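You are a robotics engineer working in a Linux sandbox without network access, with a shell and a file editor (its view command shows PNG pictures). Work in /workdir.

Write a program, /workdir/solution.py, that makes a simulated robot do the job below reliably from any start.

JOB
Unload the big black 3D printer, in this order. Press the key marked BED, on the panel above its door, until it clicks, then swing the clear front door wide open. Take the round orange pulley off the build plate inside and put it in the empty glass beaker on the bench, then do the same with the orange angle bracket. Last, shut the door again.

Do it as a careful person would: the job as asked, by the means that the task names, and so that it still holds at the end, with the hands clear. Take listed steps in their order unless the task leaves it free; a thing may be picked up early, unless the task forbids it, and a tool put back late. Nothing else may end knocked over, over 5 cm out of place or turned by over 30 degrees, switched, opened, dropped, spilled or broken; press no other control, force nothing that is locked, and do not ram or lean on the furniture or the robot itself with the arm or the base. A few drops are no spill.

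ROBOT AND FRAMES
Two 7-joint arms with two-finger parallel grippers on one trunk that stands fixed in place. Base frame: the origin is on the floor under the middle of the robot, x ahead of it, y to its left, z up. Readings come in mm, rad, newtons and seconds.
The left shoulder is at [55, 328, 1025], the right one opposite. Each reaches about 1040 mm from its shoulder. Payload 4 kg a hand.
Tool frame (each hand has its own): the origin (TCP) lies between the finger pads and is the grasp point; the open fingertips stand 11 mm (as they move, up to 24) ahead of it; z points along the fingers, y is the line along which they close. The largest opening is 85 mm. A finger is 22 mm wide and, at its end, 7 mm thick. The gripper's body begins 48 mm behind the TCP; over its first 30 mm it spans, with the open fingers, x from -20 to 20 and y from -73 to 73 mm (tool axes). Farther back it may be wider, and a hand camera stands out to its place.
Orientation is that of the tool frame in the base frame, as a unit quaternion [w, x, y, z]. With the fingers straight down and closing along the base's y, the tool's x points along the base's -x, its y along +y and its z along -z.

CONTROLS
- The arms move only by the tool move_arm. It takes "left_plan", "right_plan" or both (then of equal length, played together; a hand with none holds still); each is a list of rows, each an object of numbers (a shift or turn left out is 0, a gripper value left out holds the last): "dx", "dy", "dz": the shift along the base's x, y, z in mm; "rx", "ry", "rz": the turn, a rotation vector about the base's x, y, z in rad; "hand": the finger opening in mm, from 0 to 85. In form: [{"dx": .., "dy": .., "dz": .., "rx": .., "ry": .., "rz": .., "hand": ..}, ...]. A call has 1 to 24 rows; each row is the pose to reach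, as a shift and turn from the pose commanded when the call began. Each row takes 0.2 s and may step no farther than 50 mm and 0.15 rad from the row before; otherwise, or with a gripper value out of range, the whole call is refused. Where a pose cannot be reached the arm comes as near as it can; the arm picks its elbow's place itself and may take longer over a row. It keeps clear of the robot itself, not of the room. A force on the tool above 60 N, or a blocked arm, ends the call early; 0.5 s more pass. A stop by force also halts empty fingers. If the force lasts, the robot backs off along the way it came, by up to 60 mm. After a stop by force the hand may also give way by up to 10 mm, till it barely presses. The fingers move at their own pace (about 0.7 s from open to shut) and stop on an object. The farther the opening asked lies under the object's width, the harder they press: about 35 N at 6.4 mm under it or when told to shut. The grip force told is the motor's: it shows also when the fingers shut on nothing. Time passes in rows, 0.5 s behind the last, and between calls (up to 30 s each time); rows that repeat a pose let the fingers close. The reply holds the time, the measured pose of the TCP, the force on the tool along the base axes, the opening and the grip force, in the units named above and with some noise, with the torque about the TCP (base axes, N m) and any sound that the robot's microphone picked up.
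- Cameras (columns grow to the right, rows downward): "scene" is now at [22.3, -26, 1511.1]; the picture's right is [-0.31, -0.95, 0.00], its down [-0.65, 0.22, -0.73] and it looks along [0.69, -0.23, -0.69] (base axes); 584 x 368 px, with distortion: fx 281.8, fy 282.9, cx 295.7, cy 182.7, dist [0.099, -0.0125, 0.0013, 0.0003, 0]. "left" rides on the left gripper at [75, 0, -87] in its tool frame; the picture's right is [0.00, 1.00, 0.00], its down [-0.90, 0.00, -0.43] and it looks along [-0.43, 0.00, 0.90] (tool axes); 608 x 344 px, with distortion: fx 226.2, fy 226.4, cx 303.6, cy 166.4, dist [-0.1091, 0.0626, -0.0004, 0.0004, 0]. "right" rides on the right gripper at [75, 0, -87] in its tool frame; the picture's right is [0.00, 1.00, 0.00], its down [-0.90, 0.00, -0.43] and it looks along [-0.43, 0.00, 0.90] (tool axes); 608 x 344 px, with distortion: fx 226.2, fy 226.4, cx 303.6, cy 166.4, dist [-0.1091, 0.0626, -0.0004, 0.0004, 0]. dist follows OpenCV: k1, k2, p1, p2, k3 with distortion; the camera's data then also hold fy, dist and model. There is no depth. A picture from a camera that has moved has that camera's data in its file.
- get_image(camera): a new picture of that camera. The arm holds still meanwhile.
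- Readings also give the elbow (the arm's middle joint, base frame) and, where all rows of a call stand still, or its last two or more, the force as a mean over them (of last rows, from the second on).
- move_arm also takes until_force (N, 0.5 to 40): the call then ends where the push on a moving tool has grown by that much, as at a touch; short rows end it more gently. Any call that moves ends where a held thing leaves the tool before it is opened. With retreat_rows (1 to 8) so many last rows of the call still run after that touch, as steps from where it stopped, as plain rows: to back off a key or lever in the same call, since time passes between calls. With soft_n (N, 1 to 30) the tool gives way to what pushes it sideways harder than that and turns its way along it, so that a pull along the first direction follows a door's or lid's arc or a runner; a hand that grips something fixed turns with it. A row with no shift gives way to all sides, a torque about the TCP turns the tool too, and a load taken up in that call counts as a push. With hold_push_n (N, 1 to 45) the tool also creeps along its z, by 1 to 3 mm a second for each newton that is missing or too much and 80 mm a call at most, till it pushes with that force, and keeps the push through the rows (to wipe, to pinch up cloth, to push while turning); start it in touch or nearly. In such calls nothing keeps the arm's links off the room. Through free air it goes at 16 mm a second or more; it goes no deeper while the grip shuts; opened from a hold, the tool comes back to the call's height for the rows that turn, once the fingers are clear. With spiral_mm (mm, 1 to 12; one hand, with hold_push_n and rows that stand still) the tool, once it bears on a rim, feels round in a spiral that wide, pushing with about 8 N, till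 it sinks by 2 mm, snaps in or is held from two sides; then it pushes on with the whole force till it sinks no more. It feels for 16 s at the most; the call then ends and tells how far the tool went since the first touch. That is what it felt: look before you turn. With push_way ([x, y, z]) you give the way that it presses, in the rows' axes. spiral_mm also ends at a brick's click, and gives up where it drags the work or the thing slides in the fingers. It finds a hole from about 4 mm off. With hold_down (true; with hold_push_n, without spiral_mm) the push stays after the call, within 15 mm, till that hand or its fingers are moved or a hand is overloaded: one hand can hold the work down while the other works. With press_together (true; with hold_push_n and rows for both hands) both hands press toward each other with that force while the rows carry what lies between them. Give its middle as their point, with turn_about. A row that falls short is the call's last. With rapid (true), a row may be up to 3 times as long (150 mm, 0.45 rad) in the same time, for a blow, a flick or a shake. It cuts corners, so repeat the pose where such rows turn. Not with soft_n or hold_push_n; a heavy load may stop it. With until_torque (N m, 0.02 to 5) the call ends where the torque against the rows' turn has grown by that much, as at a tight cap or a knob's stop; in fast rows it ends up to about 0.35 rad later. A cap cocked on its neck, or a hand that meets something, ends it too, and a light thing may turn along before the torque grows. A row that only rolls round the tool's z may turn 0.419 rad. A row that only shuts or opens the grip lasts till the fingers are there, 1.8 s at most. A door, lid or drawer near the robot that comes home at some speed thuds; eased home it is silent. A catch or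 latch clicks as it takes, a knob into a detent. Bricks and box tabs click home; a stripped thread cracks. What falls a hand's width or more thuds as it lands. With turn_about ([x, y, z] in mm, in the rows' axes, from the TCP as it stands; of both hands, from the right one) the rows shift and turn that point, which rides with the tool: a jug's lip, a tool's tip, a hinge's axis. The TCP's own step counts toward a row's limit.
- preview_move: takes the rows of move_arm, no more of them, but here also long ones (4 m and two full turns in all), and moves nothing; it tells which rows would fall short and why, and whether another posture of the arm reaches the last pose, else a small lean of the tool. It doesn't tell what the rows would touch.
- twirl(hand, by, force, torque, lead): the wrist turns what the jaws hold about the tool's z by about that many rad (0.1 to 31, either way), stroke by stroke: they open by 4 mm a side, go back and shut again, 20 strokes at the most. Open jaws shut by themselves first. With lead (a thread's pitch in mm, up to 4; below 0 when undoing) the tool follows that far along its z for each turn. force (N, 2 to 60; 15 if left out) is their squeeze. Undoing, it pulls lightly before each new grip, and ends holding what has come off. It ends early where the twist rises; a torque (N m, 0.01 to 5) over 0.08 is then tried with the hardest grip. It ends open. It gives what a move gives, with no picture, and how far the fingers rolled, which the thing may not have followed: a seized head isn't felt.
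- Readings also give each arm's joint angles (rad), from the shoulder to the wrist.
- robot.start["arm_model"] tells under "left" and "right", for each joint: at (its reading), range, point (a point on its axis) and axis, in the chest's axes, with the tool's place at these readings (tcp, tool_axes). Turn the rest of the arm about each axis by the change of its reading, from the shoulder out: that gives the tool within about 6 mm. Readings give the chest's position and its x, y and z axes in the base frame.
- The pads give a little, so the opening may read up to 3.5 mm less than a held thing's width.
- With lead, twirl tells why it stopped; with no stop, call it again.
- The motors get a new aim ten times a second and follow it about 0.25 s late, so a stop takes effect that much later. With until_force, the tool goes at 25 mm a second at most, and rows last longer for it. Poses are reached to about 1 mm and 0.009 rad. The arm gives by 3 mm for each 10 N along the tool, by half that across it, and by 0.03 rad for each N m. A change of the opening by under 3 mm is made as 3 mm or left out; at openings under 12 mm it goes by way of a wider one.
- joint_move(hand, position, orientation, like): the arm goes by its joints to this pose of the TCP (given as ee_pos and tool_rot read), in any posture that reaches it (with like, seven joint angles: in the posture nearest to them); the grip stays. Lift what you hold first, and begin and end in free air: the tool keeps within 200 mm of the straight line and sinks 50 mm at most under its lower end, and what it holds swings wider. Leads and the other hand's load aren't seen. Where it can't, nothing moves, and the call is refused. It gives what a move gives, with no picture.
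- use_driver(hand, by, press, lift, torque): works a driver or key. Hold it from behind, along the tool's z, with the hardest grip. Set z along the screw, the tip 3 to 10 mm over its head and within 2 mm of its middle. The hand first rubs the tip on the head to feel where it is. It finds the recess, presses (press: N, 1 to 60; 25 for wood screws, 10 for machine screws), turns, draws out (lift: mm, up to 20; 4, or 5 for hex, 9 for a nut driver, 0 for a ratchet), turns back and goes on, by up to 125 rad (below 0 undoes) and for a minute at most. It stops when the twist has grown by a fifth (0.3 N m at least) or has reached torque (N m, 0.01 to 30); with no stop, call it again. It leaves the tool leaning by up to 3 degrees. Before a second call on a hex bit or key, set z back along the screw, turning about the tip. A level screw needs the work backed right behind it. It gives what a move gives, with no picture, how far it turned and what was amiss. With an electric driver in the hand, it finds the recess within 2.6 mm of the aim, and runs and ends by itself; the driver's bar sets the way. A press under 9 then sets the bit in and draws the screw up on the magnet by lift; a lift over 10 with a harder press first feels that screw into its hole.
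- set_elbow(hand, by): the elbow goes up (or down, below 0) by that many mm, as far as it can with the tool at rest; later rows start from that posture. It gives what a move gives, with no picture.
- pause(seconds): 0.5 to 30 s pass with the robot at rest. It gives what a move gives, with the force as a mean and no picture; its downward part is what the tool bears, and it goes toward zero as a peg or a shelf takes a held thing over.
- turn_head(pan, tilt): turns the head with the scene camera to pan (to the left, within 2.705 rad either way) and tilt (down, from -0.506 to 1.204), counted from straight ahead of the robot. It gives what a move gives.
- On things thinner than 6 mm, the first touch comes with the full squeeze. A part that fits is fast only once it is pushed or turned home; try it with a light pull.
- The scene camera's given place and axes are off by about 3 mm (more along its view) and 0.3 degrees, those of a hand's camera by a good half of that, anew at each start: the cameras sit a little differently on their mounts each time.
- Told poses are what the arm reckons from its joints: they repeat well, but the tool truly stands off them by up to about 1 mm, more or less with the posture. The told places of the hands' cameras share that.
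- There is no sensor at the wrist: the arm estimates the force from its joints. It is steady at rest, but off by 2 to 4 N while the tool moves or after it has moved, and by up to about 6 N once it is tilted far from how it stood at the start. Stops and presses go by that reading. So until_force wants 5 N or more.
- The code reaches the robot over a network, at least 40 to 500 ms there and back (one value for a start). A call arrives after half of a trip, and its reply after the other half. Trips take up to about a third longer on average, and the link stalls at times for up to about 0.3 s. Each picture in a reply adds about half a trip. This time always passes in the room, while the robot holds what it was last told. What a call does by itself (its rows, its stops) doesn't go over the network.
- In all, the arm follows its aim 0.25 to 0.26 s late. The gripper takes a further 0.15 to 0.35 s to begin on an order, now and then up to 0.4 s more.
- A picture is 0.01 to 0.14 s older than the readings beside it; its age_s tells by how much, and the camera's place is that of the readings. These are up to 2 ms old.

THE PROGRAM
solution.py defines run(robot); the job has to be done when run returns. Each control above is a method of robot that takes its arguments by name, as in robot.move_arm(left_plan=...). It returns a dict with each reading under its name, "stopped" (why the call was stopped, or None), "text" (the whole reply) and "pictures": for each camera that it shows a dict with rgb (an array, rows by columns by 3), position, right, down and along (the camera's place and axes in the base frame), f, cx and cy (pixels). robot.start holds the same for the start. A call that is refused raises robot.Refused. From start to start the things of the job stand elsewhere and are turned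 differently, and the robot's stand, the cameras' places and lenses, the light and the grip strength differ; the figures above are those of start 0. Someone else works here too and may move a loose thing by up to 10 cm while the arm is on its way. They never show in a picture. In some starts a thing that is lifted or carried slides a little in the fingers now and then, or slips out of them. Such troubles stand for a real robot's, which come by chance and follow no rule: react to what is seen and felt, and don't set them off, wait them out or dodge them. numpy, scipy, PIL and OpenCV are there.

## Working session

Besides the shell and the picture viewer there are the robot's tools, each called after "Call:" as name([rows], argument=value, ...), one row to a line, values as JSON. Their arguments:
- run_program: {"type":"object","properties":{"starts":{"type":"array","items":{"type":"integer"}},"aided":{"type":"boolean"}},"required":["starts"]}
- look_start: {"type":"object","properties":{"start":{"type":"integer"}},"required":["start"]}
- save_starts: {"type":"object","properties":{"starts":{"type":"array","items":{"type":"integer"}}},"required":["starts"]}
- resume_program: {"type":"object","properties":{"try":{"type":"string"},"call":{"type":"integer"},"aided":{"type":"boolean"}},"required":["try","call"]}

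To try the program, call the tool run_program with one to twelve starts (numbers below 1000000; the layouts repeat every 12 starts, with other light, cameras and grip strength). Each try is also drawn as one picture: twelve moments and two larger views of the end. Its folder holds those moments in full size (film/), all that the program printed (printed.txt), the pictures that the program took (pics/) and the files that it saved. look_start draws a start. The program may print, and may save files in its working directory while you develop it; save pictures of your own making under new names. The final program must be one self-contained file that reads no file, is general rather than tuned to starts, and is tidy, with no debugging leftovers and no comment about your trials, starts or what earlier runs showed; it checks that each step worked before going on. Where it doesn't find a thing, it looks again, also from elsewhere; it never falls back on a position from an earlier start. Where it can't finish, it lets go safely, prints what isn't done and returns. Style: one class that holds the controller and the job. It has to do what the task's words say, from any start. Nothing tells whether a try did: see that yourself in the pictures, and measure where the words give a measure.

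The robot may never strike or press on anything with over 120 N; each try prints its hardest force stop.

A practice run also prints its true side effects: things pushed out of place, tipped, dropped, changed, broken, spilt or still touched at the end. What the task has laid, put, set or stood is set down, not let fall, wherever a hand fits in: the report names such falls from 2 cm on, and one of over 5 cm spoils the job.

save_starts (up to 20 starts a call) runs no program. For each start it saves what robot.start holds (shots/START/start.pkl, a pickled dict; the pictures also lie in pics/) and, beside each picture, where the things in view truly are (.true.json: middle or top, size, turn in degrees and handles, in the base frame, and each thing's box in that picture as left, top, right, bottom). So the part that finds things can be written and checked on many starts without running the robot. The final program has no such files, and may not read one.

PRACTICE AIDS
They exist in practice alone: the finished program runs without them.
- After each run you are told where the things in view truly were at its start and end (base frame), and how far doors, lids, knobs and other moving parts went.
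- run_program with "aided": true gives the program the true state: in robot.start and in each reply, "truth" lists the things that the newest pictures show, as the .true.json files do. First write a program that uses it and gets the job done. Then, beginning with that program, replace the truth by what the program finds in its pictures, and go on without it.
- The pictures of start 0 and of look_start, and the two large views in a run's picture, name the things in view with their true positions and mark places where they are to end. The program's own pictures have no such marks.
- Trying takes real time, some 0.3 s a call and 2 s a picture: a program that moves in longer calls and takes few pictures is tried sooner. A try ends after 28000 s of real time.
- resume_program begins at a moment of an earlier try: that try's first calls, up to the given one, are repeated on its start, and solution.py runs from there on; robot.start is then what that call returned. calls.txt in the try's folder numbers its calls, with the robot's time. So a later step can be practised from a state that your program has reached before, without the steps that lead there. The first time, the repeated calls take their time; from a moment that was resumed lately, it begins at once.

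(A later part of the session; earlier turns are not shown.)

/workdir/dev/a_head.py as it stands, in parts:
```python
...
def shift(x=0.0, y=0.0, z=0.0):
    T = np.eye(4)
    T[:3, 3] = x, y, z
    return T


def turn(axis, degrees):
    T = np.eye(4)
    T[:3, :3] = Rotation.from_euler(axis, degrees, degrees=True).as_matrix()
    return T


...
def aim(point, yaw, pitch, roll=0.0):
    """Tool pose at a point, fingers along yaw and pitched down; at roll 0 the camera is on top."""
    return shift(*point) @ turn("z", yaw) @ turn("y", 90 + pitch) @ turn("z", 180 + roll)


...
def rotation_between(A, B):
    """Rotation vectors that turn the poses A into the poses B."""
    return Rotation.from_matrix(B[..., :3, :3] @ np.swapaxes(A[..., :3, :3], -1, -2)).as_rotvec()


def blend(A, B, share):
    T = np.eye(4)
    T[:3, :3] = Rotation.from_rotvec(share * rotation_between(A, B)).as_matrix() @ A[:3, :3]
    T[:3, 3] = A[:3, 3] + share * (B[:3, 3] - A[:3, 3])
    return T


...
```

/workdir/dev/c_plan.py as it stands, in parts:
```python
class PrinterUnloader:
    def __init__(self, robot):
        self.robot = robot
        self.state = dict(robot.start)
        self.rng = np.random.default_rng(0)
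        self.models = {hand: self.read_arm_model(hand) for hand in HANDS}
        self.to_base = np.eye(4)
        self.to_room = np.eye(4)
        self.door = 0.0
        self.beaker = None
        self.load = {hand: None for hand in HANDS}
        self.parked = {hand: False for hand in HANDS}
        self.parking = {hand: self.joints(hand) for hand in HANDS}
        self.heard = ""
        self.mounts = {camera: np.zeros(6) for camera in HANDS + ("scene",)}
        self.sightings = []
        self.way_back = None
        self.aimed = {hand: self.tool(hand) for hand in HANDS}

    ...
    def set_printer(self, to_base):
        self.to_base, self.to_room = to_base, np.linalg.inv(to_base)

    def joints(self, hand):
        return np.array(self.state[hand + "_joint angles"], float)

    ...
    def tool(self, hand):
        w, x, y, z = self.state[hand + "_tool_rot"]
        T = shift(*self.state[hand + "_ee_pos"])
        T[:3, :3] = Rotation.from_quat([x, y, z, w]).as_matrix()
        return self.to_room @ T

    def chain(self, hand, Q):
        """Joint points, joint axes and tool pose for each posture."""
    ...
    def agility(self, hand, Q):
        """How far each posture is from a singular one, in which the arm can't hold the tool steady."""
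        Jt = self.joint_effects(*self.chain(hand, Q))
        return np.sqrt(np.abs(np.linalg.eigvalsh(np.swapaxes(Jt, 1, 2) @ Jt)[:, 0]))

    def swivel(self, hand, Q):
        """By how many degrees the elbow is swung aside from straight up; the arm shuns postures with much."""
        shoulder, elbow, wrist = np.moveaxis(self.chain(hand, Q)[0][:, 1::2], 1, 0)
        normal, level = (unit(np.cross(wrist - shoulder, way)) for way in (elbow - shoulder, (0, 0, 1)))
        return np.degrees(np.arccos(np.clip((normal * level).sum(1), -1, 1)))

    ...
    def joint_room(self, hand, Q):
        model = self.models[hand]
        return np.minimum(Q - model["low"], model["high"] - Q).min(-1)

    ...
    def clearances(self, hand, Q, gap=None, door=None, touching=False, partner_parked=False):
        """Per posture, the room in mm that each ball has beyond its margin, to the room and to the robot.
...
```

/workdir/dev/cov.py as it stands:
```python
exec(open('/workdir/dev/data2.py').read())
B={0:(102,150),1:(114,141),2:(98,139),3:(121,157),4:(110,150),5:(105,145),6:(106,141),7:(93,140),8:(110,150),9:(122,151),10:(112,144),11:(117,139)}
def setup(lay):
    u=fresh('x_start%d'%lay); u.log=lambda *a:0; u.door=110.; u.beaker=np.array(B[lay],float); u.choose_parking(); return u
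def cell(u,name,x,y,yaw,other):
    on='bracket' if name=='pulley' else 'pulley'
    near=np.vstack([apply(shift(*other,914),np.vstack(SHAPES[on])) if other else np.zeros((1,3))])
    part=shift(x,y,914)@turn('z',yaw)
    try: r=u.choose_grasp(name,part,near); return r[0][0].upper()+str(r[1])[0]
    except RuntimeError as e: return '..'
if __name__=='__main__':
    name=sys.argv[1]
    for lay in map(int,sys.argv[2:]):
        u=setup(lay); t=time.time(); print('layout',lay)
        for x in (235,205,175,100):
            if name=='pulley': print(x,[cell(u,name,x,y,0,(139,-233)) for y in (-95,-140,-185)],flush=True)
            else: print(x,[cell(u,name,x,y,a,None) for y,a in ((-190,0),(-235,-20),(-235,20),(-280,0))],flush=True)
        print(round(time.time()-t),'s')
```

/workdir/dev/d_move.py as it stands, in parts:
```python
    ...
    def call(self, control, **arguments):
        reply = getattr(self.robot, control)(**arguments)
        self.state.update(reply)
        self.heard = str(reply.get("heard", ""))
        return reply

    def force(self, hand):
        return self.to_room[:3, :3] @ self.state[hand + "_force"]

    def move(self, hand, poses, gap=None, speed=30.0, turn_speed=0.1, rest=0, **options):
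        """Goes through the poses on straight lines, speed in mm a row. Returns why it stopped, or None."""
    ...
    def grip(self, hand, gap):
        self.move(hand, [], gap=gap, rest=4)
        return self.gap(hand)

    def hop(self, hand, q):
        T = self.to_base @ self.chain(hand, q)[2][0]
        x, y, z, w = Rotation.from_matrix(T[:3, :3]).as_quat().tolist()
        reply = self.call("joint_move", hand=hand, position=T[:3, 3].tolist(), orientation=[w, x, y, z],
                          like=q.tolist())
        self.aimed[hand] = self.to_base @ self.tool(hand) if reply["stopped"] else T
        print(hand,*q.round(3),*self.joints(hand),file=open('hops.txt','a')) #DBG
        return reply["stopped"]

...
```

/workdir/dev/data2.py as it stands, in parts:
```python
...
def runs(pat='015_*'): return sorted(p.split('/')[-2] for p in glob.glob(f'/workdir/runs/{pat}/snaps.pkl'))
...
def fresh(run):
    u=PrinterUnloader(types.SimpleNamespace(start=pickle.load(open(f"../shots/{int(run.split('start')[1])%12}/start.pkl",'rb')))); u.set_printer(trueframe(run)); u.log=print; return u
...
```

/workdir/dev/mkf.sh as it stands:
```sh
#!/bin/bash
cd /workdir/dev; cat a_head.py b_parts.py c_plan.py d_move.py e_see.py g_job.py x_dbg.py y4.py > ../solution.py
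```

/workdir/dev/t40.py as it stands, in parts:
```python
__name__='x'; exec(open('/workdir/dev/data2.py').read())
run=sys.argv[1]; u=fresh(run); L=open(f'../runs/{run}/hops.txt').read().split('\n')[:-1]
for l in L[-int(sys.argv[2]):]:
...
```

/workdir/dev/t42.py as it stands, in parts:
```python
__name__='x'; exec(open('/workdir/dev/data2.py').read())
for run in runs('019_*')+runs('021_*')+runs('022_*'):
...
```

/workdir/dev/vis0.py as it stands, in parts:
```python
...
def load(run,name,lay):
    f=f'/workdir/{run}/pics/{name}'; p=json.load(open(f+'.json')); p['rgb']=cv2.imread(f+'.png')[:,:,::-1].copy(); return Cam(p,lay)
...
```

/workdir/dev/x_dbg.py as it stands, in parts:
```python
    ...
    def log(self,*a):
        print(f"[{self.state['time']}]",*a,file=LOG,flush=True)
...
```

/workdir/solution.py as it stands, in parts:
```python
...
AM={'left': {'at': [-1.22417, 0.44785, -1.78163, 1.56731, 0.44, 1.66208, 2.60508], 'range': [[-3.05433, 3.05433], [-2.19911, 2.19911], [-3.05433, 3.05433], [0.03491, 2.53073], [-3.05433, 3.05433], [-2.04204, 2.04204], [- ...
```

```bash
cd /workdir; cat > dev/mkt.py <<'E'
import sys,pickle
L=open('/workdir/runs/023_start124/hops.txt').read().split('\n')[:-1][-32:][10:20]
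Q=[[float(x) for x in l.split()[1:8]] for l in L]
src=''.join(open('/workdir/dev/'+f).read() for f in('a_head.py','b_parts.py','c_plan.py','d_move.py','e_see.py','g_job.py','x_dbg.py'))
body=''.join('    '+l+'\n' for l in sys.stdin.read().split('\n'))
src+=f'''
Q=np.array({Q})
def run(robot):
    st=dict(robot.start); st.setdefault('arm_model',AM); robot.start=st
    u=PrinterUnloader(robot); r=u.state; u.set_printer(shift(631,143)); H='left'
    def tell(tag):
        u.call('get_image',camera='left'); T=u.to_base@u.tool('left'); R=T[:3,:3]
        for t in r['truth']:
            if 'pulley' in t['name']: print(tag,'%.0f'%r['time'],((np.array(t['centre'])-T[:3,3])@R).round().astype(int),'tilt',t['tilt'],r['left_finger_gap'],(-R[2]).round(1))
{body}
'''
src+='AM='+repr(pickle.load(open('/workdir/shots/4/start.pkl','rb'))['arm_model'])+'\n'
open('/workdir/solution.py','w').write(src)
E
python3 dev/mkt.py <<'E'
tell('start'); T=u.tool(H)
for k in range(12):
    if u.move(H,[shift(z=250)@T,T],speed=48): print('stopped',r['stopped']); break
    tell(k)
E
```

```text
(no output)
```

Call:
resume_program(try="023_start124", call=139, aided=true)

```text
start 124: the program ran to its end; ended at 316 s after 25 calls; force stops 0; side effects: old pulley is still touched; picture: runs/031_start124/film.png
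truly, at the start (base frame, mm): printer bed key middle [629.0, -17.0, 1213.0], slid to -0.0 (shut 0.0, open 2.0); printer door middle [635.0, -45.0, 1013.0], turned to 0.0 degrees (shut 0.0, open 115.0); printed pulley middle [770.0, 0.0, 924.0], turned -90.0 degrees; lab beaker middle [736.0, 292.0, 857.0], turned -89.0 degrees; printed bracket middle [770.0, -90.0, 931.0], turned -90.0 degrees; laminated sign middle [647.0, -560.0, 1144.0], turned -90.0 degrees; printer stop key middle [629.0, -79.0, 1213.0], slid to -0.0 (shut 0.0, open 2.0); printer start key middle [629.0, -55.0, 1213.0], slid to -0.0 (shut 0.0, open 2.0); card linkage middle [673.0, -529.0, 1271.0], turned -90.0 degrees; printer model key middle [629.0, 29.0, 1213.0], slid to -0.0 (shut 0.0, open 2.0); printer heat key middle [629.0, 6.0, 1213.0], slid to -0.0 (shut 0.0, open 2.0); display hand lead middle [670.0, 340.0, 805.0]
truly, at the end (base frame, mm): printer bed key middle [629.0, -17.0, 1213.0], slid to -0.0 (shut 0.0, open 2.0); printer door middle [453.0, 204.0, 1013.0], turned to 110.4 degrees (shut 0.0, open 115.0); printed pulley middle [488.0, -254.0, 1049.0], turned -138.0 degrees; lab beaker middle [736.0, 292.0, 857.0], turned -89.0 degrees; printed bracket middle [770.0, -90.0, 931.0], turned -90.0 degrees; printer stop key middle [629.0, -79.0, 1213.0], slid to -0.0 (shut 0.0, open 2.0); printer start key middle [629.0, -55.0, 1213.0], slid to -0.0 (shut 0.0, open 2.0); printer power switch middle [714.0, -288.0, 899.0], turned to -12.0 degrees (shut -12.0, open 12.0); printer heat key middle [629.0, 6.0, 1213.0], slid to -0.0 (shut 0.0, open 2.0); printer model key middle [629.0, 29.0, 1213.0], slid to -0.0 (shut 0.0, open 2.0); laminated sign middle [647.0, -560.0,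 1144.0], turned -90.0 degrees; card linkage middle [673.0, -529.0, 1271.0], turned -90.0 degrees; build plate middle [819.0, -44.0, 918.0], turned -90.0 degrees
truly, parts that move: printer bed key slides from 0 (shut) to 2 (open) mm: -0 at the start, -0 to -0 on the way, -0 at the end; printer door turns from 0 (shut) to 115 (open) degrees: 0 at the start, 0 to 110.4 on the way, 110.4 at the end; printer stop key slides from 0 (shut) to 2 (open) mm: -0 at the start, -0 to -0 on the way, -0 at the end; printer start key slides from 0 (shut) to 2 (open) mm: -0 at the start, -0 to -0 on the way, -0 at the end; printer model key slides from 0 (shut) to 2 (open) mm: -0 at the start, -0 to -0 on the way, -0 at the end; printer heat key slides from 0 (shut) to 2 (open) mm: -0 at the start, -0 to -0 on the way, -0 at the end; printer power switch turns from -12 (shut) to 12 (open) degrees: -12 at the start, -12 to -12 on the way, -12 at the end
start 277 [-6  1 17] tilt 14 43.2 [-0.9  0.3  0.4]
0 280 [-8  1 17] tilt 14 43.2 [-0.9  0.3  0.4]
1 284 [-6  2 17] tilt 14 43.2 [-0.9  0.3  0.4]
2 287 [-8  2 18] tilt 14 43.2 [-0.9  0.3  0.4]
3 290 [-7  2 18] tilt 14 43.2 [-0.9  0.3  0.4]
4 293 [-8  2 18] tilt 14 43.2 [-0.9  0.3  0.4]
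5 297 [-7  1 18] tilt 14 43.2 [-0.9  0.3  0.4]
6 300 [-7  2 18] tilt 14 43.2 [-0.9  0.3  0.4]
7 303 [-8  2 18] tilt 12 43.2 [-0.9  0.3  0.4]
8 306 [-12   3  19] tilt 10 42.5 [-0.9  0.3  0.4]
9 310 [-11   3  18] tilt 10 42.5 [-0.9  0.3  0.4]
10 313 [-13   4  17] tilt 5 41.8 [-0.9  0.3  0.4]
11 316 [-13   4  18] tilt 5 41.8 [-0.9  0.3  0.4]
```

```bash
cd /workdir; python3 dev/mkt.py <<'E'
tell('start'); q=Q[2].copy(); print(u.joints(H)); q[6]+=-np.pi if q[6]>0 else np.pi
T=u.tool(H)
T=shift(z=100)@T; u.move(H,[T]); u.aimed[H]=u.to_base@T
s=-1 if u.joints(H)[6]>0 else 1
print(u.move(H,[T@turn('z',s*60),T@turn('z',s*120),T@turn('z',s*180)],turn_speed=0.14),u.joints(H)); T=T@turn('z',180); tell('rolled')
for k in range(20):
    if u.move(H,[shift(z=190)@T,T]*3,speed=48): print('stopped',r['stopped']); break
    tell(k)
E
```

```text
(no output)
```

Call:
resume_program(try="023_start124", call=139, aided=true)

```text
start 124: the program ran to its end; ended at 325 s after 17 calls; force stops 0; side effects: old pulley on the floor; old pulley was dropped, not set down; picture: runs/032_start124/film.png
truly, at the start (base frame, mm): printer bed key middle [629.0, -17.0, 1213.0], slid to -0.0 (shut 0.0, open 2.0); printer door middle [635.0, -45.0, 1013.0], turned to 0.0 degrees (shut 0.0, open 115.0); printed pulley middle [770.0, 0.0, 924.0], turned -90.0 degrees; lab beaker middle [736.0, 292.0, 857.0], turned -89.0 degrees; printed bracket middle [770.0, -90.0, 931.0], turned -90.0 degrees; laminated sign middle [647.0, -560.0, 1144.0], turned -90.0 degrees; printer stop key middle [629.0, -79.0, 1213.0], slid to -0.0 (shut 0.0, open 2.0); printer start key middle [629.0, -55.0, 1213.0], slid to -0.0 (shut 0.0, open 2.0); card linkage middle [673.0, -529.0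, 1271.0], turned -90.0 degrees; printer model key middle [629.0, 29.0, 1213.0], slid to -0.0 (shut 0.0, open 2.0); printer heat key middle [629.0, 6.0, 1213.0], slid to -0.0 (shut 0.0, open 2.0); display hand lead middle [670.0, 340.0, 805.0]
truly, at the end (base frame, mm): printer door middle [453.0, 204.0, 1013.0], turned to 110.4 degrees (shut 0.0, open 115.0); printed pulley middle [528.0, -309.0, 35.0], turned 54.0 degrees; lab beaker middle [736.0, 292.0, 857.0], turned -89.0 degrees; printed bracket middle [770.0, -90.0, 931.0], turned -90.0 degrees; printer stop key middle [629.0, -79.0, 1213.0], slid to -0.0 (shut 0.0, open 2.0); printer heat key middle [629.0, 6.0, 1213.0], slid to -0.0 (shut 0.0, open 2.0); printer model key middle [629.0, 29.0, 1213.0], slid to -0.0 (shut 0.0, open 2.0); card linkage middle [673.0, -529.0, 1271.0], turned -90.0 degrees; laminated sign middle [647.0, -560.0, 1144.0], turned -90.0 degrees; front linkage arm middle [671.0, -617.0, 1269.0], turned to -0.0 degrees (shut -90.0, open 90.0); felt crab automaton middle [791.0, -482.0, 1363.0], turned -90.0 degrees; crab claw middle [802.0, -529.0, 1390.0], turned to 0.0 degrees (shut 0.0, open 35.0)
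truly, parts that move: printer bed key slides from 0 (shut) to 2 (open) mm: -0 at the start, -0 to -0 on the way, -0 at the end; printer door turns from 0 (shut) to 115 (open) degrees: 0 at the start, 0 to 110.4 on the way, 110.4 at the end; printer stop key slides from 0 (shut) to 2 (open) mm: -0 at the start, -0 to -0 on the way, -0 at the end; printer start key slides from 0 (shut) to 2 (open) mm: -0 at the start, -0 to -0 on the way, -0 at the end; printer model key slides from 0 (shut) to 2 (open) mm: -0 at the start, -0 to -0 on the way, -0 at the end; printer heat key slides from 0 (shut) to 2 (open) mm: -0 at the start, -0 to -0 on the way, -0 at the end; front linkage arm turns from -90 (shut) to 90 (open) degrees: -0 at the start, -0 to -0 on the way, -0 at the end; crab claw turns from 0 (shut) to 35 (open) degrees: 0 at the start, 0 to 0 on the way, 0 at the end
start 277 [-6  1 17] tilt 14 43.2 [-0.9  0.3  0.4]
[ 1.26  0.5   0.35  1.83 -0.14 -0.32  0.27]
None [ 1.07  0.35  0.08  1.66 -1.36 -0.15 -1.54]
rolled 284 [-8  1 17] tilt 125 43.2 [ 0.9 -0.3  0.4]
0 293 [-9  1 17] tilt 125 43.2 [ 0.9 -0.3  0.4]
1 299 [-14   2  17] tilt 130 42.1 [ 0.9 -0.3  0.4]
2 305 [-14   3  18] tilt 130 42.1 [ 0.9 -0.3  0.4]
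3 311 [-13   2  18] tilt 130 41.8 [ 0.9 -0.3  0.4]
4 316 [-14   3  17] tilt 136 41.0 [ 0.9 -0.3  0.4]
5 322 [-15   3  17] tilt 136 41.0 [ 0.9 -0.3  0.4]
stopped stopped in row 11 (left hand): the held thing left the tool; the commanded pose is now the measured one
```

```bash
cd /workdir; python3 dev/mkt.py <<'E'
T=shift(z=-2.5)@u.tool(H); print(T[:3,3],T[:3,2]); u.move(H,[T],speed=3); print(u.force(H),u.grip(H,0),u.force(H)); tell('gripped')
u.move(H,[shift(z=18)@T,shift(-70,0,24)@T],speed=10); tell('lifted')
for k in range(3): u.hop(H,Q[k])
tell('out'); T=u.tool(H)
for k in range(14):
    if u.move(H,[shift(z=280)@T,T]*4,speed=48): print('stopped',r['stopped']); break
    tell(k)
E
```

```text
(no output)
```

Call:
resume_program(try="023_start124", call=132, aided=true)

```text
start 124: the program ran to its end; ended at 295 s after 14 calls; force stops 0; side effects: old pulley on the floor; picture: runs/033_start124/film.png
truly, at the start (base frame, mm): printer bed key middle [629.0, -17.0, 1213.0], slid to -0.0 (shut 0.0, open 2.0); printer door middle [635.0, -45.0, 1013.0], turned to 0.0 degrees (shut 0.0, open 115.0); printed pulley middle [770.0, 0.0, 924.0], turned -90.0 degrees; lab beaker middle [736.0, 292.0, 857.0], turned -89.0 degrees; printed bracket middle [770.0, -90.0, 931.0], turned -90.0 degrees; laminated sign middle [647.0, -560.0, 1144.0], turned -90.0 degrees; printer stop key middle [629.0, -79.0, 1213.0], slid to -0.0 (shut 0.0, open 2.0); printer start key middle [629.0, -55.0, 1213.0], slid to -0.0 (shut 0.0, open 2.0); card linkage middle [673.0, -529.0, 1271.0], turned -90.0 degrees; printer model key middle [629.0, 29.0, 1213.0], slid to -0.0 (shut 0.0, open 2.0); printer heat key middle [629.0, 6.0, 1213.0], slid to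 -0.0 (shut 0.0, open 2.0); display hand lead middle [670.0, 340.0, 805.0]
truly, at the end (base frame, mm): printer bed key middle [629.0, -17.0, 1213.0], slid to -0.0 (shut 0.0, open 2.0); printer door middle [453.0, 204.0, 1013.0], turned to 110.4 degrees (shut 0.0, open 115.0); printed pulley middle [570.0, -53.0, 96.0], turned 73.0 degrees; lab beaker middle [736.0, 292.0, 857.0], turned -89.0 degrees; printed bracket middle [770.0, -90.0, 931.0], turned -90.0 degrees; printer stop key middle [629.0, -79.0, 1213.0], slid to -0.0 (shut 0.0, open 2.0); printer start key middle [629.0, -55.0, 1213.0], slid to -0.0 (shut 0.0, open 2.0); printer heat key middle [629.0, 6.0, 1213.0], slid to -0.0 (shut 0.0, open 2.0); card linkage middle [673.0, -529.0, 1271.0], turned -90.0 degrees; laminated sign middle [647.0, -560.0, 1144.0], turned -90.0 degrees; felt crab automaton middle [791.0, -482.0, 1363.0], turned -90.0 degrees; front linkage arm middle [671.0, -617.0, 1269.0], turned to -0.0 degrees (shut -90.0, open 90.0); crab claw middle [802.0, -529.0, 1390.0], turned to 0.0 degrees (shut 0.0, open 35.0)
truly, parts that move: printer bed key slides from 0 (shut) to 2 (open) mm: -0 at the start, -0 to 1.6 on the way, -0 at the end; printer door turns from 0 (shut) to 115 (open) degrees: 0 at the start, 0 to 110.4 on the way, 110.4 at the end; printer stop key slides from 0 (shut) to 2 (open) mm: -0 at the start, -0 to -0 on the way, -0 at the end; printer start key slides from 0 (shut) to 2 (open) mm: -0 at the start, -0 to -0 on the way, -0 at the end; printer model key slides from 0 (shut) to 2 (open) mm: -0 at the start, -0 to -0 on the way, -0 at the end; printer heat key slides from 0 (shut) to 2 (open) mm: -0 at the start, -0 to -0 on the way, -0 at the end; printer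 lid turns from 0 (shut) to 100 (open) degrees: -0 at the start, -0 to -0 on the way, -0 at the end; printer gantry slides from -80 (shut) to 120 (open) mm: 120 at the start, 120 to 120 on the way, 120 at the end
[ 127.4 -141.5  936.3] [ 0.87 -0.08 -0.49]
[-0.4 -0.7  1.2] 43.6 [-0.1 -0.9  0.9]
gripped 266 [-5  1 16] tilt 0 43.6 [-0.9 -0.   0.5]
lifted 268 [-5  1 16] tilt 0 43.6 [-0.9 -0.   0.5]
out 273 [-4  0 17] tilt 22 43.2 [-0.9  0.3  0.4]
0 285 [-10  -1  15] tilt 30 42.5 [-0.9  0.3  0.4]
stopped stopped in row 18 (left hand): the held thing left the tool; the commanded pose is now the measured one
```

```bash
cd /workdir; ls runs/031_start124/pics | head -5; python3 - <<'E'
import glob,cv2,numpy as np
ims=[]
for run,idx in (('031',(0,8,9,12)),('032',(1,3,6,7)),('033',(0,1,2,3))):
    f=sorted(glob.glob(f'runs/{run}_start124/pics/*left.png')); print(run,len(f))
    f=f[-{'031':13,'032':8,'033':4}[run]:]
    ims.append(np.hstack([cv2.resize(cv2.imread(f[i])[165:275,245:365],None,fx=3,fy=3,interpolation=cv2.INTER_CUBIC) for i in idx]))
im=np.vstack(ims); cv2.imwrite('pics/t43.png',(255*(im/255.)**0.6).astype('uint8'))
E
```

```text
173_left.json
173_left.png
175_left.json
175_left.png
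177_left.json
031 13
032 8
033 4
```

View /workdir/pics/t43.png

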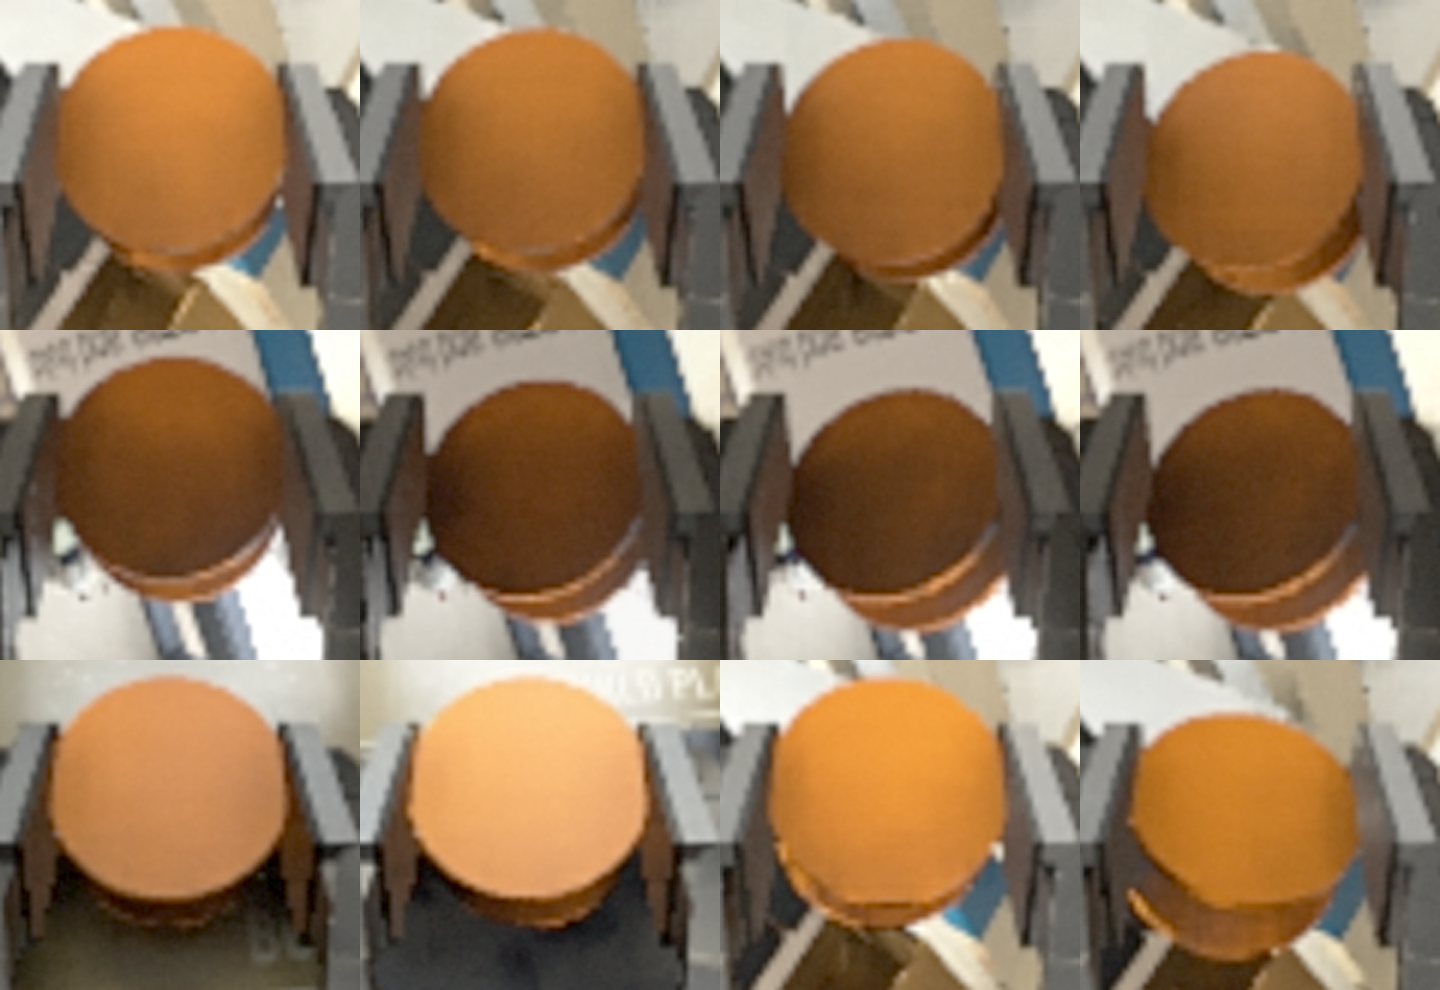

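```bash
cd /workdir; for s in 130 131 126; do t=$(grep -m1 'in hand' runs/023_start$s/log.txt | cut -d']' -f1 | tr -d '['); grep -m1 gripped runs/023_start$s/log.txt | cut -c1-80; grep -B4 " $t s" runs/023_start$s/calls.txt | tr '\n' ';'; echo; done
sed -i "s/u.set_printer(shift(631,143)); H='left'/lay=LAY[{int(sys.argv[1]) if sys.argv[1:] else 4}]; u.set_printer(shift(*lay[0])@turn('z',lay[1])); H='left'/" dev/mkt.py
python3 dev/mkt.py 10 <<'E'
tell('start'); T=u.tool(H)
for k in range(12):
    if u.move(H,[shift(-140,0,60)@T,T]*8,speed=48): print('stopped',r['stopped']); break
    tell(k)
E
```

```text
[320.2] gripped left P[ 132.6 -171.2  939.6] F[-0.8 -1.9  1.8] gap 42.5 gf 42.3 
169 317.4 s get_image;170 318.3 s move_arm;171 320.2 s move_arm;172 322.8 s move_arm;173 324.2 s move_arm;
[205.4] gripped left P[ 150.1 -127.6  939.4] F[-1.5  4.1 -2. ] gap 43.6 gf 28.2 
110 202.6 s get_image;111 203.4 s move_arm;112 205.4 s move_arm;113 208.0 s move_arm;114 209.4 s move_arm;
[166.1] gripped right P[ 124.2 -141.1  938.4] F[-1.6  2.  -2.9] gap 43.6 gf 27.5
84 163.2 s get_image;85 164.1 s move_arm;86 166.1 s move_arm;87 168.7 s move_arm;88 170.1 s move_arm;
```

Call:
resume_program(try="023_start130", call=173, aided=true)

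```text
start 130: the program ran to its end; ended at 503 s after 49 calls; force stops 0; side effects: old pulley is still touched; picture: runs/034_start130/film.png
truly, at the start (base frame, mm): printer bed key middle [598.0, 79.0, 1213.0], slid to -0.0 (shut 0.0, open 2.0); printer door middle [623.0, 64.0, 1013.0], turned to 0.0 degrees (shut 0.0, open 115.0); printed pulley middle [686.0, 191.0, 924.0], turned -45.0 degrees; lab beaker middle [463.0, 375.0, 857.0], turned 81.0 degrees; printed bracket middle [750.0, 127.0, 931.0], turned -45.0 degrees; display hand middle [375.0, 492.0, 983.0], turned -45.0 degrees; printer model key middle [566.0, 112.0, 1213.0], slid to -0.0 (shut 0.0, open 2.0); small usb plug middle [334.0, 449.0, 832.0], turned -45.0 degrees; display hand lead middle [375.0, 361.0, 805.0]; display hand light button middle [422.0, 453.0, 827.0], slid to -0.0 (shut 0.0, open 2.0); printer heat key middle [582.0, 95.0, 1213.0], slid to -0.0 (shut 0.0, open 2.0); tied lead hank middle [509.0, 488.0, 824.0], turned 15.0 degrees; printer start key middle [625.0, 52.0, 1213.0], slid to -0.0 (shut 0.0, open 2.0); printer stop key middle [642.0, 35.0, 1213.0], slid to -0.0 (shut 0.0, open 2.0); light string reel middle [297.0, 611.0, 831.0], turned -45.0 degrees; tied lead hank middle [518.0, 624.0, 824.0], turned -45.0 degrees
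truly, at the end (base frame, mm): printer bed key middle [598.0, 79.0, 1213.0], slid to -0.0 (shut 0.0, open 2.0); printer door middle [317.0, 111.0, 1013.0], turned to 110.4 degrees (shut 0.0, open 115.0); printed pulley middle [660.0, 127.0, 947.0], turned -45.0 degrees; lab beaker middle [463.0, 375.0, 857.0], turned 81.0 degrees; printed bracket middle [765.0, 140.0, 931.0], turned -66.0 degrees; build plate middle [751.0, 194.0, 918.0], turned -45.0 degrees; bed carriage middle [814.0, 254.0, 897.0], slid to -0.0 (shut 0.0, open 267.0); three-d printer middle [811.0, 249.0, 1060.0], turned -45.0 degrees; printer start key middle [625.0, 52.0, 1213.0], slid to -0.0 (shut 0.0, open 2.0); printer heat key middle [582.0, 95.0, 1213.0], slid to -0.0 (shut 0.0, open 2.0); printer stop key middle [642.0, 35.0, 1213.0], slid to -0.0 (shut 0.0, open 2.0); printer model key middle [566.0, 112.0, 1213.0], slid to -0.0 (shut 0.0, open 2.0); printer gantry middle [846.0, 291.0, 1241.0], slid to 120.0 (shut -80.0, open 120.0); display hand lead middle [375.0, 361.0, 805.0]; print head middle [932.0, 205.0, 1233.0], slid to 120.0 (shut -120.0, open 120.0); printer lid middle [827.0, 272.0, 1308.0], turned to -0.0 degrees (shut 0.0, open 100.0)
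truly, parts that move: printer bed key slides from 0 (shut) to 2 (open) mm: -0 at the start, -0 to 1.7 on the way, -0 at the end; printer door turns from 0 (shut) to 115 (open) degrees: 0 at the start, 0 to 110.4 on the way, 110.4 at the end; printer model key slides from 0 (shut) to 2 (open) mm: -0 at the start, -0 to -0 on the way, -0 at the end; display hand light button slides from 0 (shut) to 2 (open) mm: -0 at the start, -0 to -0 on the way, -0 at the end; printer heat key slides from 0 (shut) to 2 (open) mm: -0 at the start, -0 to -0 on the way, -0 at the end; printer start key slides from 0 (shut) to 2 (open) mm: -0 at the start, -0 to -0 on the way, -0 at the end; printer stop key slides from 0 (shut) to 2 (open) mm: -0 at the start, -0 to -0 on the way, -0 at the end; printer lid turns from 0 (shut) to 100 (open) degrees: -0 at the start, -0 to -0 on the way, -0 at the end
start 324 [-6  0 18] tilt 0 42.5 [-0.8  0.   0.6]
0 339 [-5  0 19] tilt 0 42.5 [-0.8  0.   0.6]
1 354 [-6  0 18] tilt 0 42.5 [-0.8  0.   0.6]
2 368 [-6  0 18] tilt 0 42.5 [-0.8  0.   0.6]
3 383 [-6  0 19] tilt 0 42.5 [-0.8  0.   0.6]
4 398 [-5 -1 18] tilt 0 42.5 [-0.8  0.   0.6]
5 412 [-6  0 19] tilt 0 42.5 [-0.8  0.   0.6]
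6 427 [-6  0 19] tilt 0 42.5 [-0.8  0.   0.6]
7 442 [-5  1 19] tilt 0 42.5 [-0.8  0.   0.6]
8 457 [-5  0 19] tilt 0 42.5 [-0.8  0.   0.6]
9 473 [-5  0 19] tilt 0 42.5 [-0.8  0.   0.6]
10 488 [-5  0 19] tilt 0 42.5 [-0.8  0.   0.6]
11 503 [-5  0 19] tilt 0 42.5 [-0.8  0.   0.6]
```

```bash
cd /workdir; python3 dev/mkt.py 4 <<'E'
tell('start'); T=u.tool(H)
for k in range(8):
    if u.move(H,[shift(-140,-30,60)@T,T]*8,speed=48): print('stopped',r['stopped']); break
    tell(k)
E
```

```text
(no output)
```

Call:
resume_program(try="023_start124", call=135, aided=true)

```text
start 124: the program ran to its end; ended at 349 s after 22 calls; force stops 0; side effects: old pulley on the floor; old pulley was dropped, not set down; picture: runs/035_start124/film.png
truly, at the start (base frame, mm): printer bed key middle [629.0, -17.0, 1213.0], slid to -0.0 (shut 0.0, open 2.0); printer door middle [635.0, -45.0, 1013.0], turned to 0.0 degrees (shut 0.0, open 115.0); printed pulley middle [770.0, 0.0, 924.0], turned -90.0 degrees; lab beaker middle [736.0, 292.0, 857.0], turned -89.0 degrees; printed bracket middle [770.0, -90.0, 931.0], turned -90.0 degrees; laminated sign middle [647.0, -560.0, 1144.0], turned -90.0 degrees; printer stop key middle [629.0, -79.0, 1213.0], slid to -0.0 (shut 0.0, open 2.0); printer start key middle [629.0, -55.0, 1213.0], slid to -0.0 (shut 0.0, open 2.0); card linkage middle [673.0, -529.0, 1271.0], turned -90.0 degrees; printer model key middle [629.0, 29.0, 1213.0], slid to -0.0 (shut 0.0, open 2.0); printer heat key middle [629.0, 6.0, 1213.0], slid to -0.0 (shut 0.0, open 2.0); display hand lead middle [670.0, 340.0, 805.0]
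truly, at the end (base frame, mm): printer bed key middle [629.0, -17.0, 1213.0], slid to -0.0 (shut 0.0, open 2.0); printer door middle [453.0, 204.0, 1013.0], turned to 110.4 degrees (shut 0.0, open 115.0); printed pulley middle [301.0, 72.0, 176.0], turned 103.0 degrees; printed bracket middle [770.0, -90.0, 931.0], turned -90.0 degrees; build plate middle [819.0, -44.0, 918.0], turned -90.0 degrees; bed carriage middle [905.0, -46.0, 897.0], slid to -0.0 (shut 0.0, open 267.0); three-d printer middle [900.0, -48.0, 1060.0], turned -90.0 degrees; printer heat key middle [629.0, 6.0, 1213.0], slid to -0.0 (shut 0.0, open 2.0); printer model key middle [629.0, 29.0, 1213.0], slid to -0.0 (shut 0.0, open 2.0); printer start key middle [629.0, -55.0, 1213.0], slid to -0.0 (shut 0.0, open 2.0); printer stop key middle [629.0, -79.0, 1213.0], slid to -0.0 (shut 0.0, open 2.0); printer power switch middle [714.0, -288.0, 899.0], turned to -12.0 degrees (shut -12.0, open 12.0); printer gantry middle [954.0, -42.0, 1241.0], slid to 120.0 (shut -80.0, open 120.0); print head middle [953.0, -164.0, 1233.0], slid to 120.0 (shut -120.0, open 120.0); printer lid middle [927.0, -42.0, 1308.0], turned to -0.0 degrees (shut 0.0, open 100.0); display hand middle [763.0, 432.0, 983.0], turned -90.0 degrees
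truly, parts that move: printer bed key slides from 0 (shut) to 2 (open) mm: -0 at the start, -0 to -0 on the way, -0 at the end; printer door turns from 0 (shut) to 115 (open) degrees: 0 at the start, 0 to 110.4 on the way, 110.4 at the end; printer stop key slides from 0 (shut) to 2 (open) mm: -0 at the start, -0 to -0 on the way, -0 at the end; printer start key slides from 0 (shut) to 2 (open) mm: -0 at the start, -0 to -0 on the way, -0 at the end; printer model key slides from 0 (shut) to 2 (open) mm: -0 at the start, -0 to -0 on the way, -0 at the end; printer heat key slides from 0 (shut) to 2 (open) mm: -0 at the start, -0 to -0 on the way, -0 at the end; bed carriage slides from 0 (shut) to 267 (open) mm: -0 at the start, -0 to -0 on the way, -0 at the end; printer power switch turns from -12 (shut) to 12 (open) degrees: -12 at the start, -12 to -12 on the way, -12 at the end
start 269 [-7  1 17] tilt 0 43.6 [-0.9 -0.   0.5]
0 286 [-9  2 18] tilt 9 42.8 [-0.9  0.   0.5]
1 301 [-8  2 18] tilt 9 43.2 [-0.9  0.   0.5]
2 316 [-12   2  18] tilt 14 42.5 [-0.9  0.   0.5]
3 331 [-12   2  18] tilt 15 42.1 [-0.9  0.   0.5]
4 346 [-14   4  17] tilt 16 41.8 [-0.9 -0.   0.5]
stopped stopped in row 8 (left hand): the held thing left the tool; the commanded pose is now the measured one
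```

```bash
cd /workdir; python3 dev/mkt.py 4 <<'E'
T0=u.tool(H); T=aim((0,0,0),-5,14); T[:3,3]=(139,-143,916.0); T=T@shift(11,0,-22); T=shift(7,0,0)@T
u.move(H,[shift(z=6)@T]); print(u.move(H,[T],speed=2,until_force=6),u.force(H),u.grip(H,0),u.force(H)); tell('gripped')
T=shift(-70,0,28)@T
u.move(H,[shift(70,0,0)@T,T],speed=10); tell('lifted')
for k in range(8):
    if u.move(H,[shift(-140,-30,60)@T,T]*8,speed=48): print('stopped',r['stopped']); break
    tell(k)
E
```

```text
(no output)
```

Call:
resume_program(try="023_start124", call=132, aided=true)

```text
start 124: the program ran to its end; ended at 338 s after 24 calls; force stops 0; side effects: old pulley on the floor; picture: runs/036_start124/film.png
truly, at the start (base frame, mm): printer bed key middle [629.0, -17.0, 1213.0], slid to -0.0 (shut 0.0, open 2.0); printer door middle [635.0, -45.0, 1013.0], turned to 0.0 degrees (shut 0.0, open 115.0); printed pulley middle [770.0, 0.0, 924.0], turned -90.0 degrees; lab beaker middle [736.0, 292.0, 857.0], turned -89.0 degrees; printed bracket middle [770.0, -90.0, 931.0], turned -90.0 degrees; laminated sign middle [647.0, -560.0, 1144.0], turned -90.0 degrees; printer stop key middle [629.0, -79.0, 1213.0], slid to -0.0 (shut 0.0, open 2.0); printer start key middle [629.0, -55.0, 1213.0], slid to -0.0 (shut 0.0, open 2.0); card linkage middle [673.0, -529.0, 1271.0], turned -90.0 degrees; printer model key middle [629.0, 29.0, 1213.0], slid to -0.0 (shut 0.0, open 2.0); printer heat key middle [629.0, 6.0, 1213.0], slid to -0.0 (shut 0.0, open 2.0); display hand lead middle [670.0, 340.0, 805.0]
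truly, at the end (base frame, mm): printer bed key middle [629.0, -17.0, 1213.0], slid to -0.0 (shut 0.0, open 2.0); printer door middle [453.0, 204.0, 1013.0], turned to 110.4 degrees (shut 0.0, open 115.0); printed pulley middle [405.0, -141.0, 151.0], turned 149.0 degrees; lab beaker middle [736.0, 292.0, 857.0], turned -89.0 degrees; printed bracket middle [770.0, -89.0, 931.0], turned -90.0 degrees; build plate middle [819.0, -44.0, 918.0], turned -90.0 degrees; bed carriage middle [905.0, -46.0, 897.0], slid to -0.0 (shut 0.0, open 267.0); printer heat key middle [629.0, 6.0, 1213.0], slid to -0.0 (shut 0.0, open 2.0); printer model key middle [629.0, 29.0, 1213.0], slid to -0.0 (shut 0.0, open 2.0); three-d printer middle [900.0, -48.0, 1060.0], turned -90.0 degrees; printer start key middle [629.0, -55.0, 1213.0], slid to -0.0 (shut 0.0, open 2.0); printer stop key middle [629.0, -79.0, 1213.0], slid to -0.0 (shut 0.0, open 2.0); printer power switch middle [714.0, -288.0, 899.0], turned to -12.0 degrees (shut -12.0, open 12.0); display hand lead middle [670.0, 340.0, 805.0]; printer gantry middle [954.0, -42.0, 1241.0], slid to 120.0 (shut -80.0, open 120.0); tied lead hank middle [855.0, 335.0, 824.0], turned -30.0 degrees
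truly, parts that move: printer bed key slides from 0 (shut) to 2 (open) mm: -0 at the start, -0 to -0 on the way, -0 at the end; printer door turns from 0 (shut) to 115 (open) degrees: 0 at the start, 0 to 110.4 on the way, 110.4 at the end; printer stop key slides from 0 (shut) to 2 (open) mm: -0 at the start, -0 to -0 on the way, -0 at the end; printer start key slides from 0 (shut) to 2 (open) mm: -0 at the start, -0 to -0 on the way, -0 at the end; printer model key slides from 0 (shut) to 2 (open) mm: -0 at the start, -0 to -0 on the way, -0 at the end; printer heat key slides from 0 (shut) to 2 (open) mm: -0 at the start, -0 to -0 on the way, -0 at the end; bed carriage slides from 0 (shut) to 267 (open) mm: -0 at the start, -0 to -0 on the way, -0 at the end; printer power switch turns from -12 (shut) to 12 (open) degrees: -12 at the start, -12 to -12 on the way, -12 at the end
None [-0.3 -1.9  3.3] 43.6 [-0.6 -1.7  3.5]
gripped 267 [-6  1 16] tilt 0 43.6 [-1.  -0.   0.2]
lifted 270 [-6  1 16] tilt 0 43.6 [-1.   0.   0.2]
0 286 [-7  0 13] tilt 8 43.2 [-1.   0.   0.2]
1 301 [-8 -1 13] tilt 11 42.8 [-1.   0.   0.2]
2 315 [-10  -1  13] tilt 14 42.5 [-1.   0.   0.2]
3 330 [-11  -2  13] tilt 18 41.0 [-1.   0.   0.2]
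stopped stopped in row 8 (left hand): the held thing left the tool; the commanded pose is now the measured one
```

```bash
cd /workdir/dev; cat > t44.py <<'E'
__name__='x'; exec(open('/workdir/dev/data2.py').read())
import re
for run in runs(sys.argv[1]+'_*'):
    u=fresh(run); calls=[l.split() for l in open(f'../runs/{run}/calls.txt') if l[0].isdigit()]
    hops=[l.split() for l in open(f'../runs/{run}/hops.txt')]
    jm=[(float(c[1]),float(p[1])) for p,c in zip(calls,calls[1:]) if c[3]=='joint_move' and len(c)==4]
    if len(jm)!=len(hops): print(run,len(jm),len(hops)); continue
    out=[]; t0=None
    for l in open(f'../runs/{run}/log.txt'):
        if l[0]!='[': continue
        t=float(l[1:l.index(']')])
        if 'gripped' in l: t0=t
        if ('lowered' in l or 'LOST' in l) and t0:
            ks=[k for k,(a,b) in enumerate(jm) if t0<a<=t]
            if ks:
                h=hops[ks[0]][0]; Q=np.array([hops[k][8:] for k in ks],float); P=u.chain(h,Q)[2][:,:3,3]
                out.append('%s %d hops %.0fs of %.0fs, %.1f m, dq %.1f'%(h[0],len(ks),jm[ks[-1]][0]-jm[ks[0]][0]+1.5,t-t0,np.linalg.norm(np.diff(P,axis=0),axis=1).sum()/1000+.1,np.abs(np.diff(Q,axis=0)).max(1).sum()))
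            t0=None
    print(run,' | '.join(out))
E
python3 t44.py 023; grep -c "" ../runs/023_start120/calls.txt; grep joint_move ../runs/023_start120/calls.txt | awk 'NF>4' | head -3; cat t29.py | head -30
```

```text
023_start120 r 12 hops 19s of 37s, 2.1 m, dq 3.3 | r 23 hops 39s of 59s, 2.8 m, dq 6.1
023_start121 l 9 hops 18s of 41s, 1.9 m, dq 2.6 | l 15 hops 29s of 53s, 1.7 m, dq 3.4
023_start122 l 9 hops 16s of 36s, 1.0 m, dq 1.8 | l 11 hops 20s of 44s, 1.5 m, dq 3.1
023_start123 l 7 hops 12s of 32s, 1.3 m, dq 1.6 | l 14 hops 21s of 43s, 1.5 m, dq 2.5
023_start124 l 10 hops 18s of 26s, 1.7 m, dq 2.2
023_start125 l 9 hops 16s of 34s, 1.4 m, dq 2.3
023_start126 r 16 hops 24s of 41s, 2.8 m, dq 3.8 | r 9 hops 21s of 40s, 1.5 m, dq 3.3
023_start127 l 10 hops 17s of 36s, 1.3 m, dq 2.5 | l 15 hops 27s of 47s, 2.8 m, dq 4.4
023_start128 l 11 hops 18s of 35s, 2.1 m, dq 2.4 | l 14 hops 22s of 42s, 1.6 m, dq 3.0
023_start129 l 11 hops 18s of 36s, 1.5 m, dq 2.3 | l 10 hops 15s of 34s, 1.2 m, dq 2.5
023_start130 l 11 hops 16s of 34s, 1.0 m, dq 2.6 | l 7 hops 11s of 30s, 0.9 m, dq 2.0
023_start131 l 11 hops 16s of 34s, 1.1 m, dq 2.2 | l 12 hops 17s of 36s, 1.8 m, dq 2.7
243
__name__='x'; exec(open('/workdir/dev/cov.py').read())
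u=setup(1); R=[]
for f in glob.glob(f'../runs/{sys.argv[1]}_*/hops.txt'):
    for l in open(f):
        h,*v=l.split(); v=np.array(v,float); P=u.chain(h,v.reshape(2,7))[0]
        R.append((u.swivel(h,v[:7])[0],np.linalg.norm(P[0,3]-P[1,3]),np.abs(v[:7]-v[7:]).max()))
R=np.array(R); print(len(R))
for a in range(0,80,15):
    k=(R[:,0]>=a)&(R[:,0]<a+15)
    if k.any(): print(a,k.sum(),np.percentile(R[k,1],[50,95,100]).round(),R[k,2].max().round(2))
```

```bash
cd /workdir; grep -c REFUSED runs/*/log.txt | grep -v ':0' | tr '\n' ' '; echo; grep -h -i "refus" runs/*/calls.txt runs/*/printed.txt runs/*/log.txt | cut -c1-330 | sort | uniq -c | sort -rn | head -14; ls dev | tr '\n' ' '
```

```text
runs/015_start27/log.txt:1 runs/015_start30/log.txt:1 runs/015_start35/log.txt:3 runs/023_start120/log.txt:1 
      2 refused it found no way there; nothing moved
      1 refused keys [-2.17  -0.751 -2.745  1.823 -0.77  -1.207  0.202]
      1 refused keys [ 1.496  1.172  1.346  1.859 -0.792 -0.631 -0.435]
      1 refused keys [ 1.216  0.817  0.706  1.849 -0.855 -1.071  0.074]
      1 refused keys [ 0.816  0.72   0.083  1.833 -0.76  -1.361  0.363]
      1 refused keys [ 0.504  0.767 -0.388  1.82  -0.637 -1.548  0.584]
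      1 refused keys [ 0.465  0.781 -0.453  1.818  2.525  1.572 -2.523]
      1 refused keys [ 0.353  0.836 -0.637  1.814 -0.544 -1.644  0.724]
      1 refused keys [ 0.311  0.864 -0.714  1.812  2.632  1.673 -2.367]
      1 refused keys [ 0.306  0.868 -0.721  1.812 -0.505 -1.676  0.779]
      1 refused keys [ 0.074  1.592 -1.735  1.805 -2.841  1.819 -1.325]
      1 back refused it found no way there; nothing moved
      1 [32.7]    REFUSED it found no way there; nothing moved [-1.68 -1.01 -0.73  1.64 -0.14  1.64 -1.31] [-1.67 -1.44 -0.52  1.53 -0.49  1.51 -0.89]
      1 [316.3]    REFUSED it found no way there; nothing moved [ 1.36 -0.57 -0.51  0.85  0.63  1.28  1.5 ] [ 1.58 -0.83 -0.68  0.98  0.7   1.22  1.32]
a_head.py am.py b_parts.py c_plan.py cov.py d_move.py data.py data2.py e1.py e2.py e3.py e4.py e5.py e6.py e_see.py f1.py f2.py f3.py g_job.py g_old.py kin0.py kin_look.py lib0.py log.txt mk.sh mk2.sh mkf.sh mkt.py mock.py mont.py off.py sol_023.py sumup.sh t1.py t10.py t11.py t12.py t13.py t14.py t15.py t16.py t17.py t18.py t19.py t2.py t20.py t21.py t22.py t23.py t24.py t25.py t26.py t27.py t28.py t29.py t3.py t30.py t4.py t40.py t41.py t42.py t44.py t5.py t6.py t7.py t8.py t9.py v_aided.py vis0.py x_dbg.py y1.py y2.py y3.py y4.py y_door.py z_run.py 
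```

```bash
cd /workdir; python3 dev/mkt.py 10 <<'E'
u.door=110.; u.load[H]=(-5,0,19,26); u.parking['right']=u.joints('right')
T=u.tool(H); u.move(H,[shift(-120,-20,80)@T]); up=u.tool(H)[2,:3].copy()
m=u.models[H]; n=0; t0=r['time']
while n<45:
    a=u.joints(H); d=u.rng.normal(size=7); d*=u.rng.uniform(0.25,1.0)/np.abs(d).max(); b=a+d; L=np.linspace(a,b,25)
    if u.joint_room(H,b)<0.2: continue
    c=u.clearances(H,L).min(1)
    if c.min()<min(c[0]-1,25) or c[-1]<25 or u.agility(H,L).min()<0.1 or u.swivel(H,L).max()>max(55,u.swivel(H,a)[0]): continue
    Ts=u.chain(H,L)[2]; st=blend(Ts[0],Ts[-1],.5)
    if np.linalg.norm(st[:3,3]-Ts[12,:3,3])>30 or Ts[-1,2,3]>1450: continue
    G=Ts[:,2,:3]; tilt=np.degrees(np.arccos(np.clip(G@G[0],-1,1))); tp=np.degrees(np.arccos(np.clip(G@up,-1,1)))
    n+=1; u.call('pause',seconds=0.5); t0=r['time']
    try: s=u.hop(H,b); res='%.1fs off %.2f %s'%(r['time']-t0,np.abs(u.joints(H)-b).max(),s or '')
    except robot.Refused as e: res='REFUSED '+str(e)[:50]
    print('dq %.2f %3.0fmm turn %.2f swerve %.3f tilt %.0f/%.0f abs %.0f %.0f %.0f'%(np.abs(d).max(),np.linalg.norm(Ts[0,:3,3]-Ts[-1,:3,3]),np.linalg.norm(rotation_between(Ts[0],Ts[-1])),np.linalg.norm(rotation_between(Ts[12],st)),tilt.max(),tilt[-1],tp[0],tp.max(),tp[-1]),res)
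E
```

```text
(no output)
```

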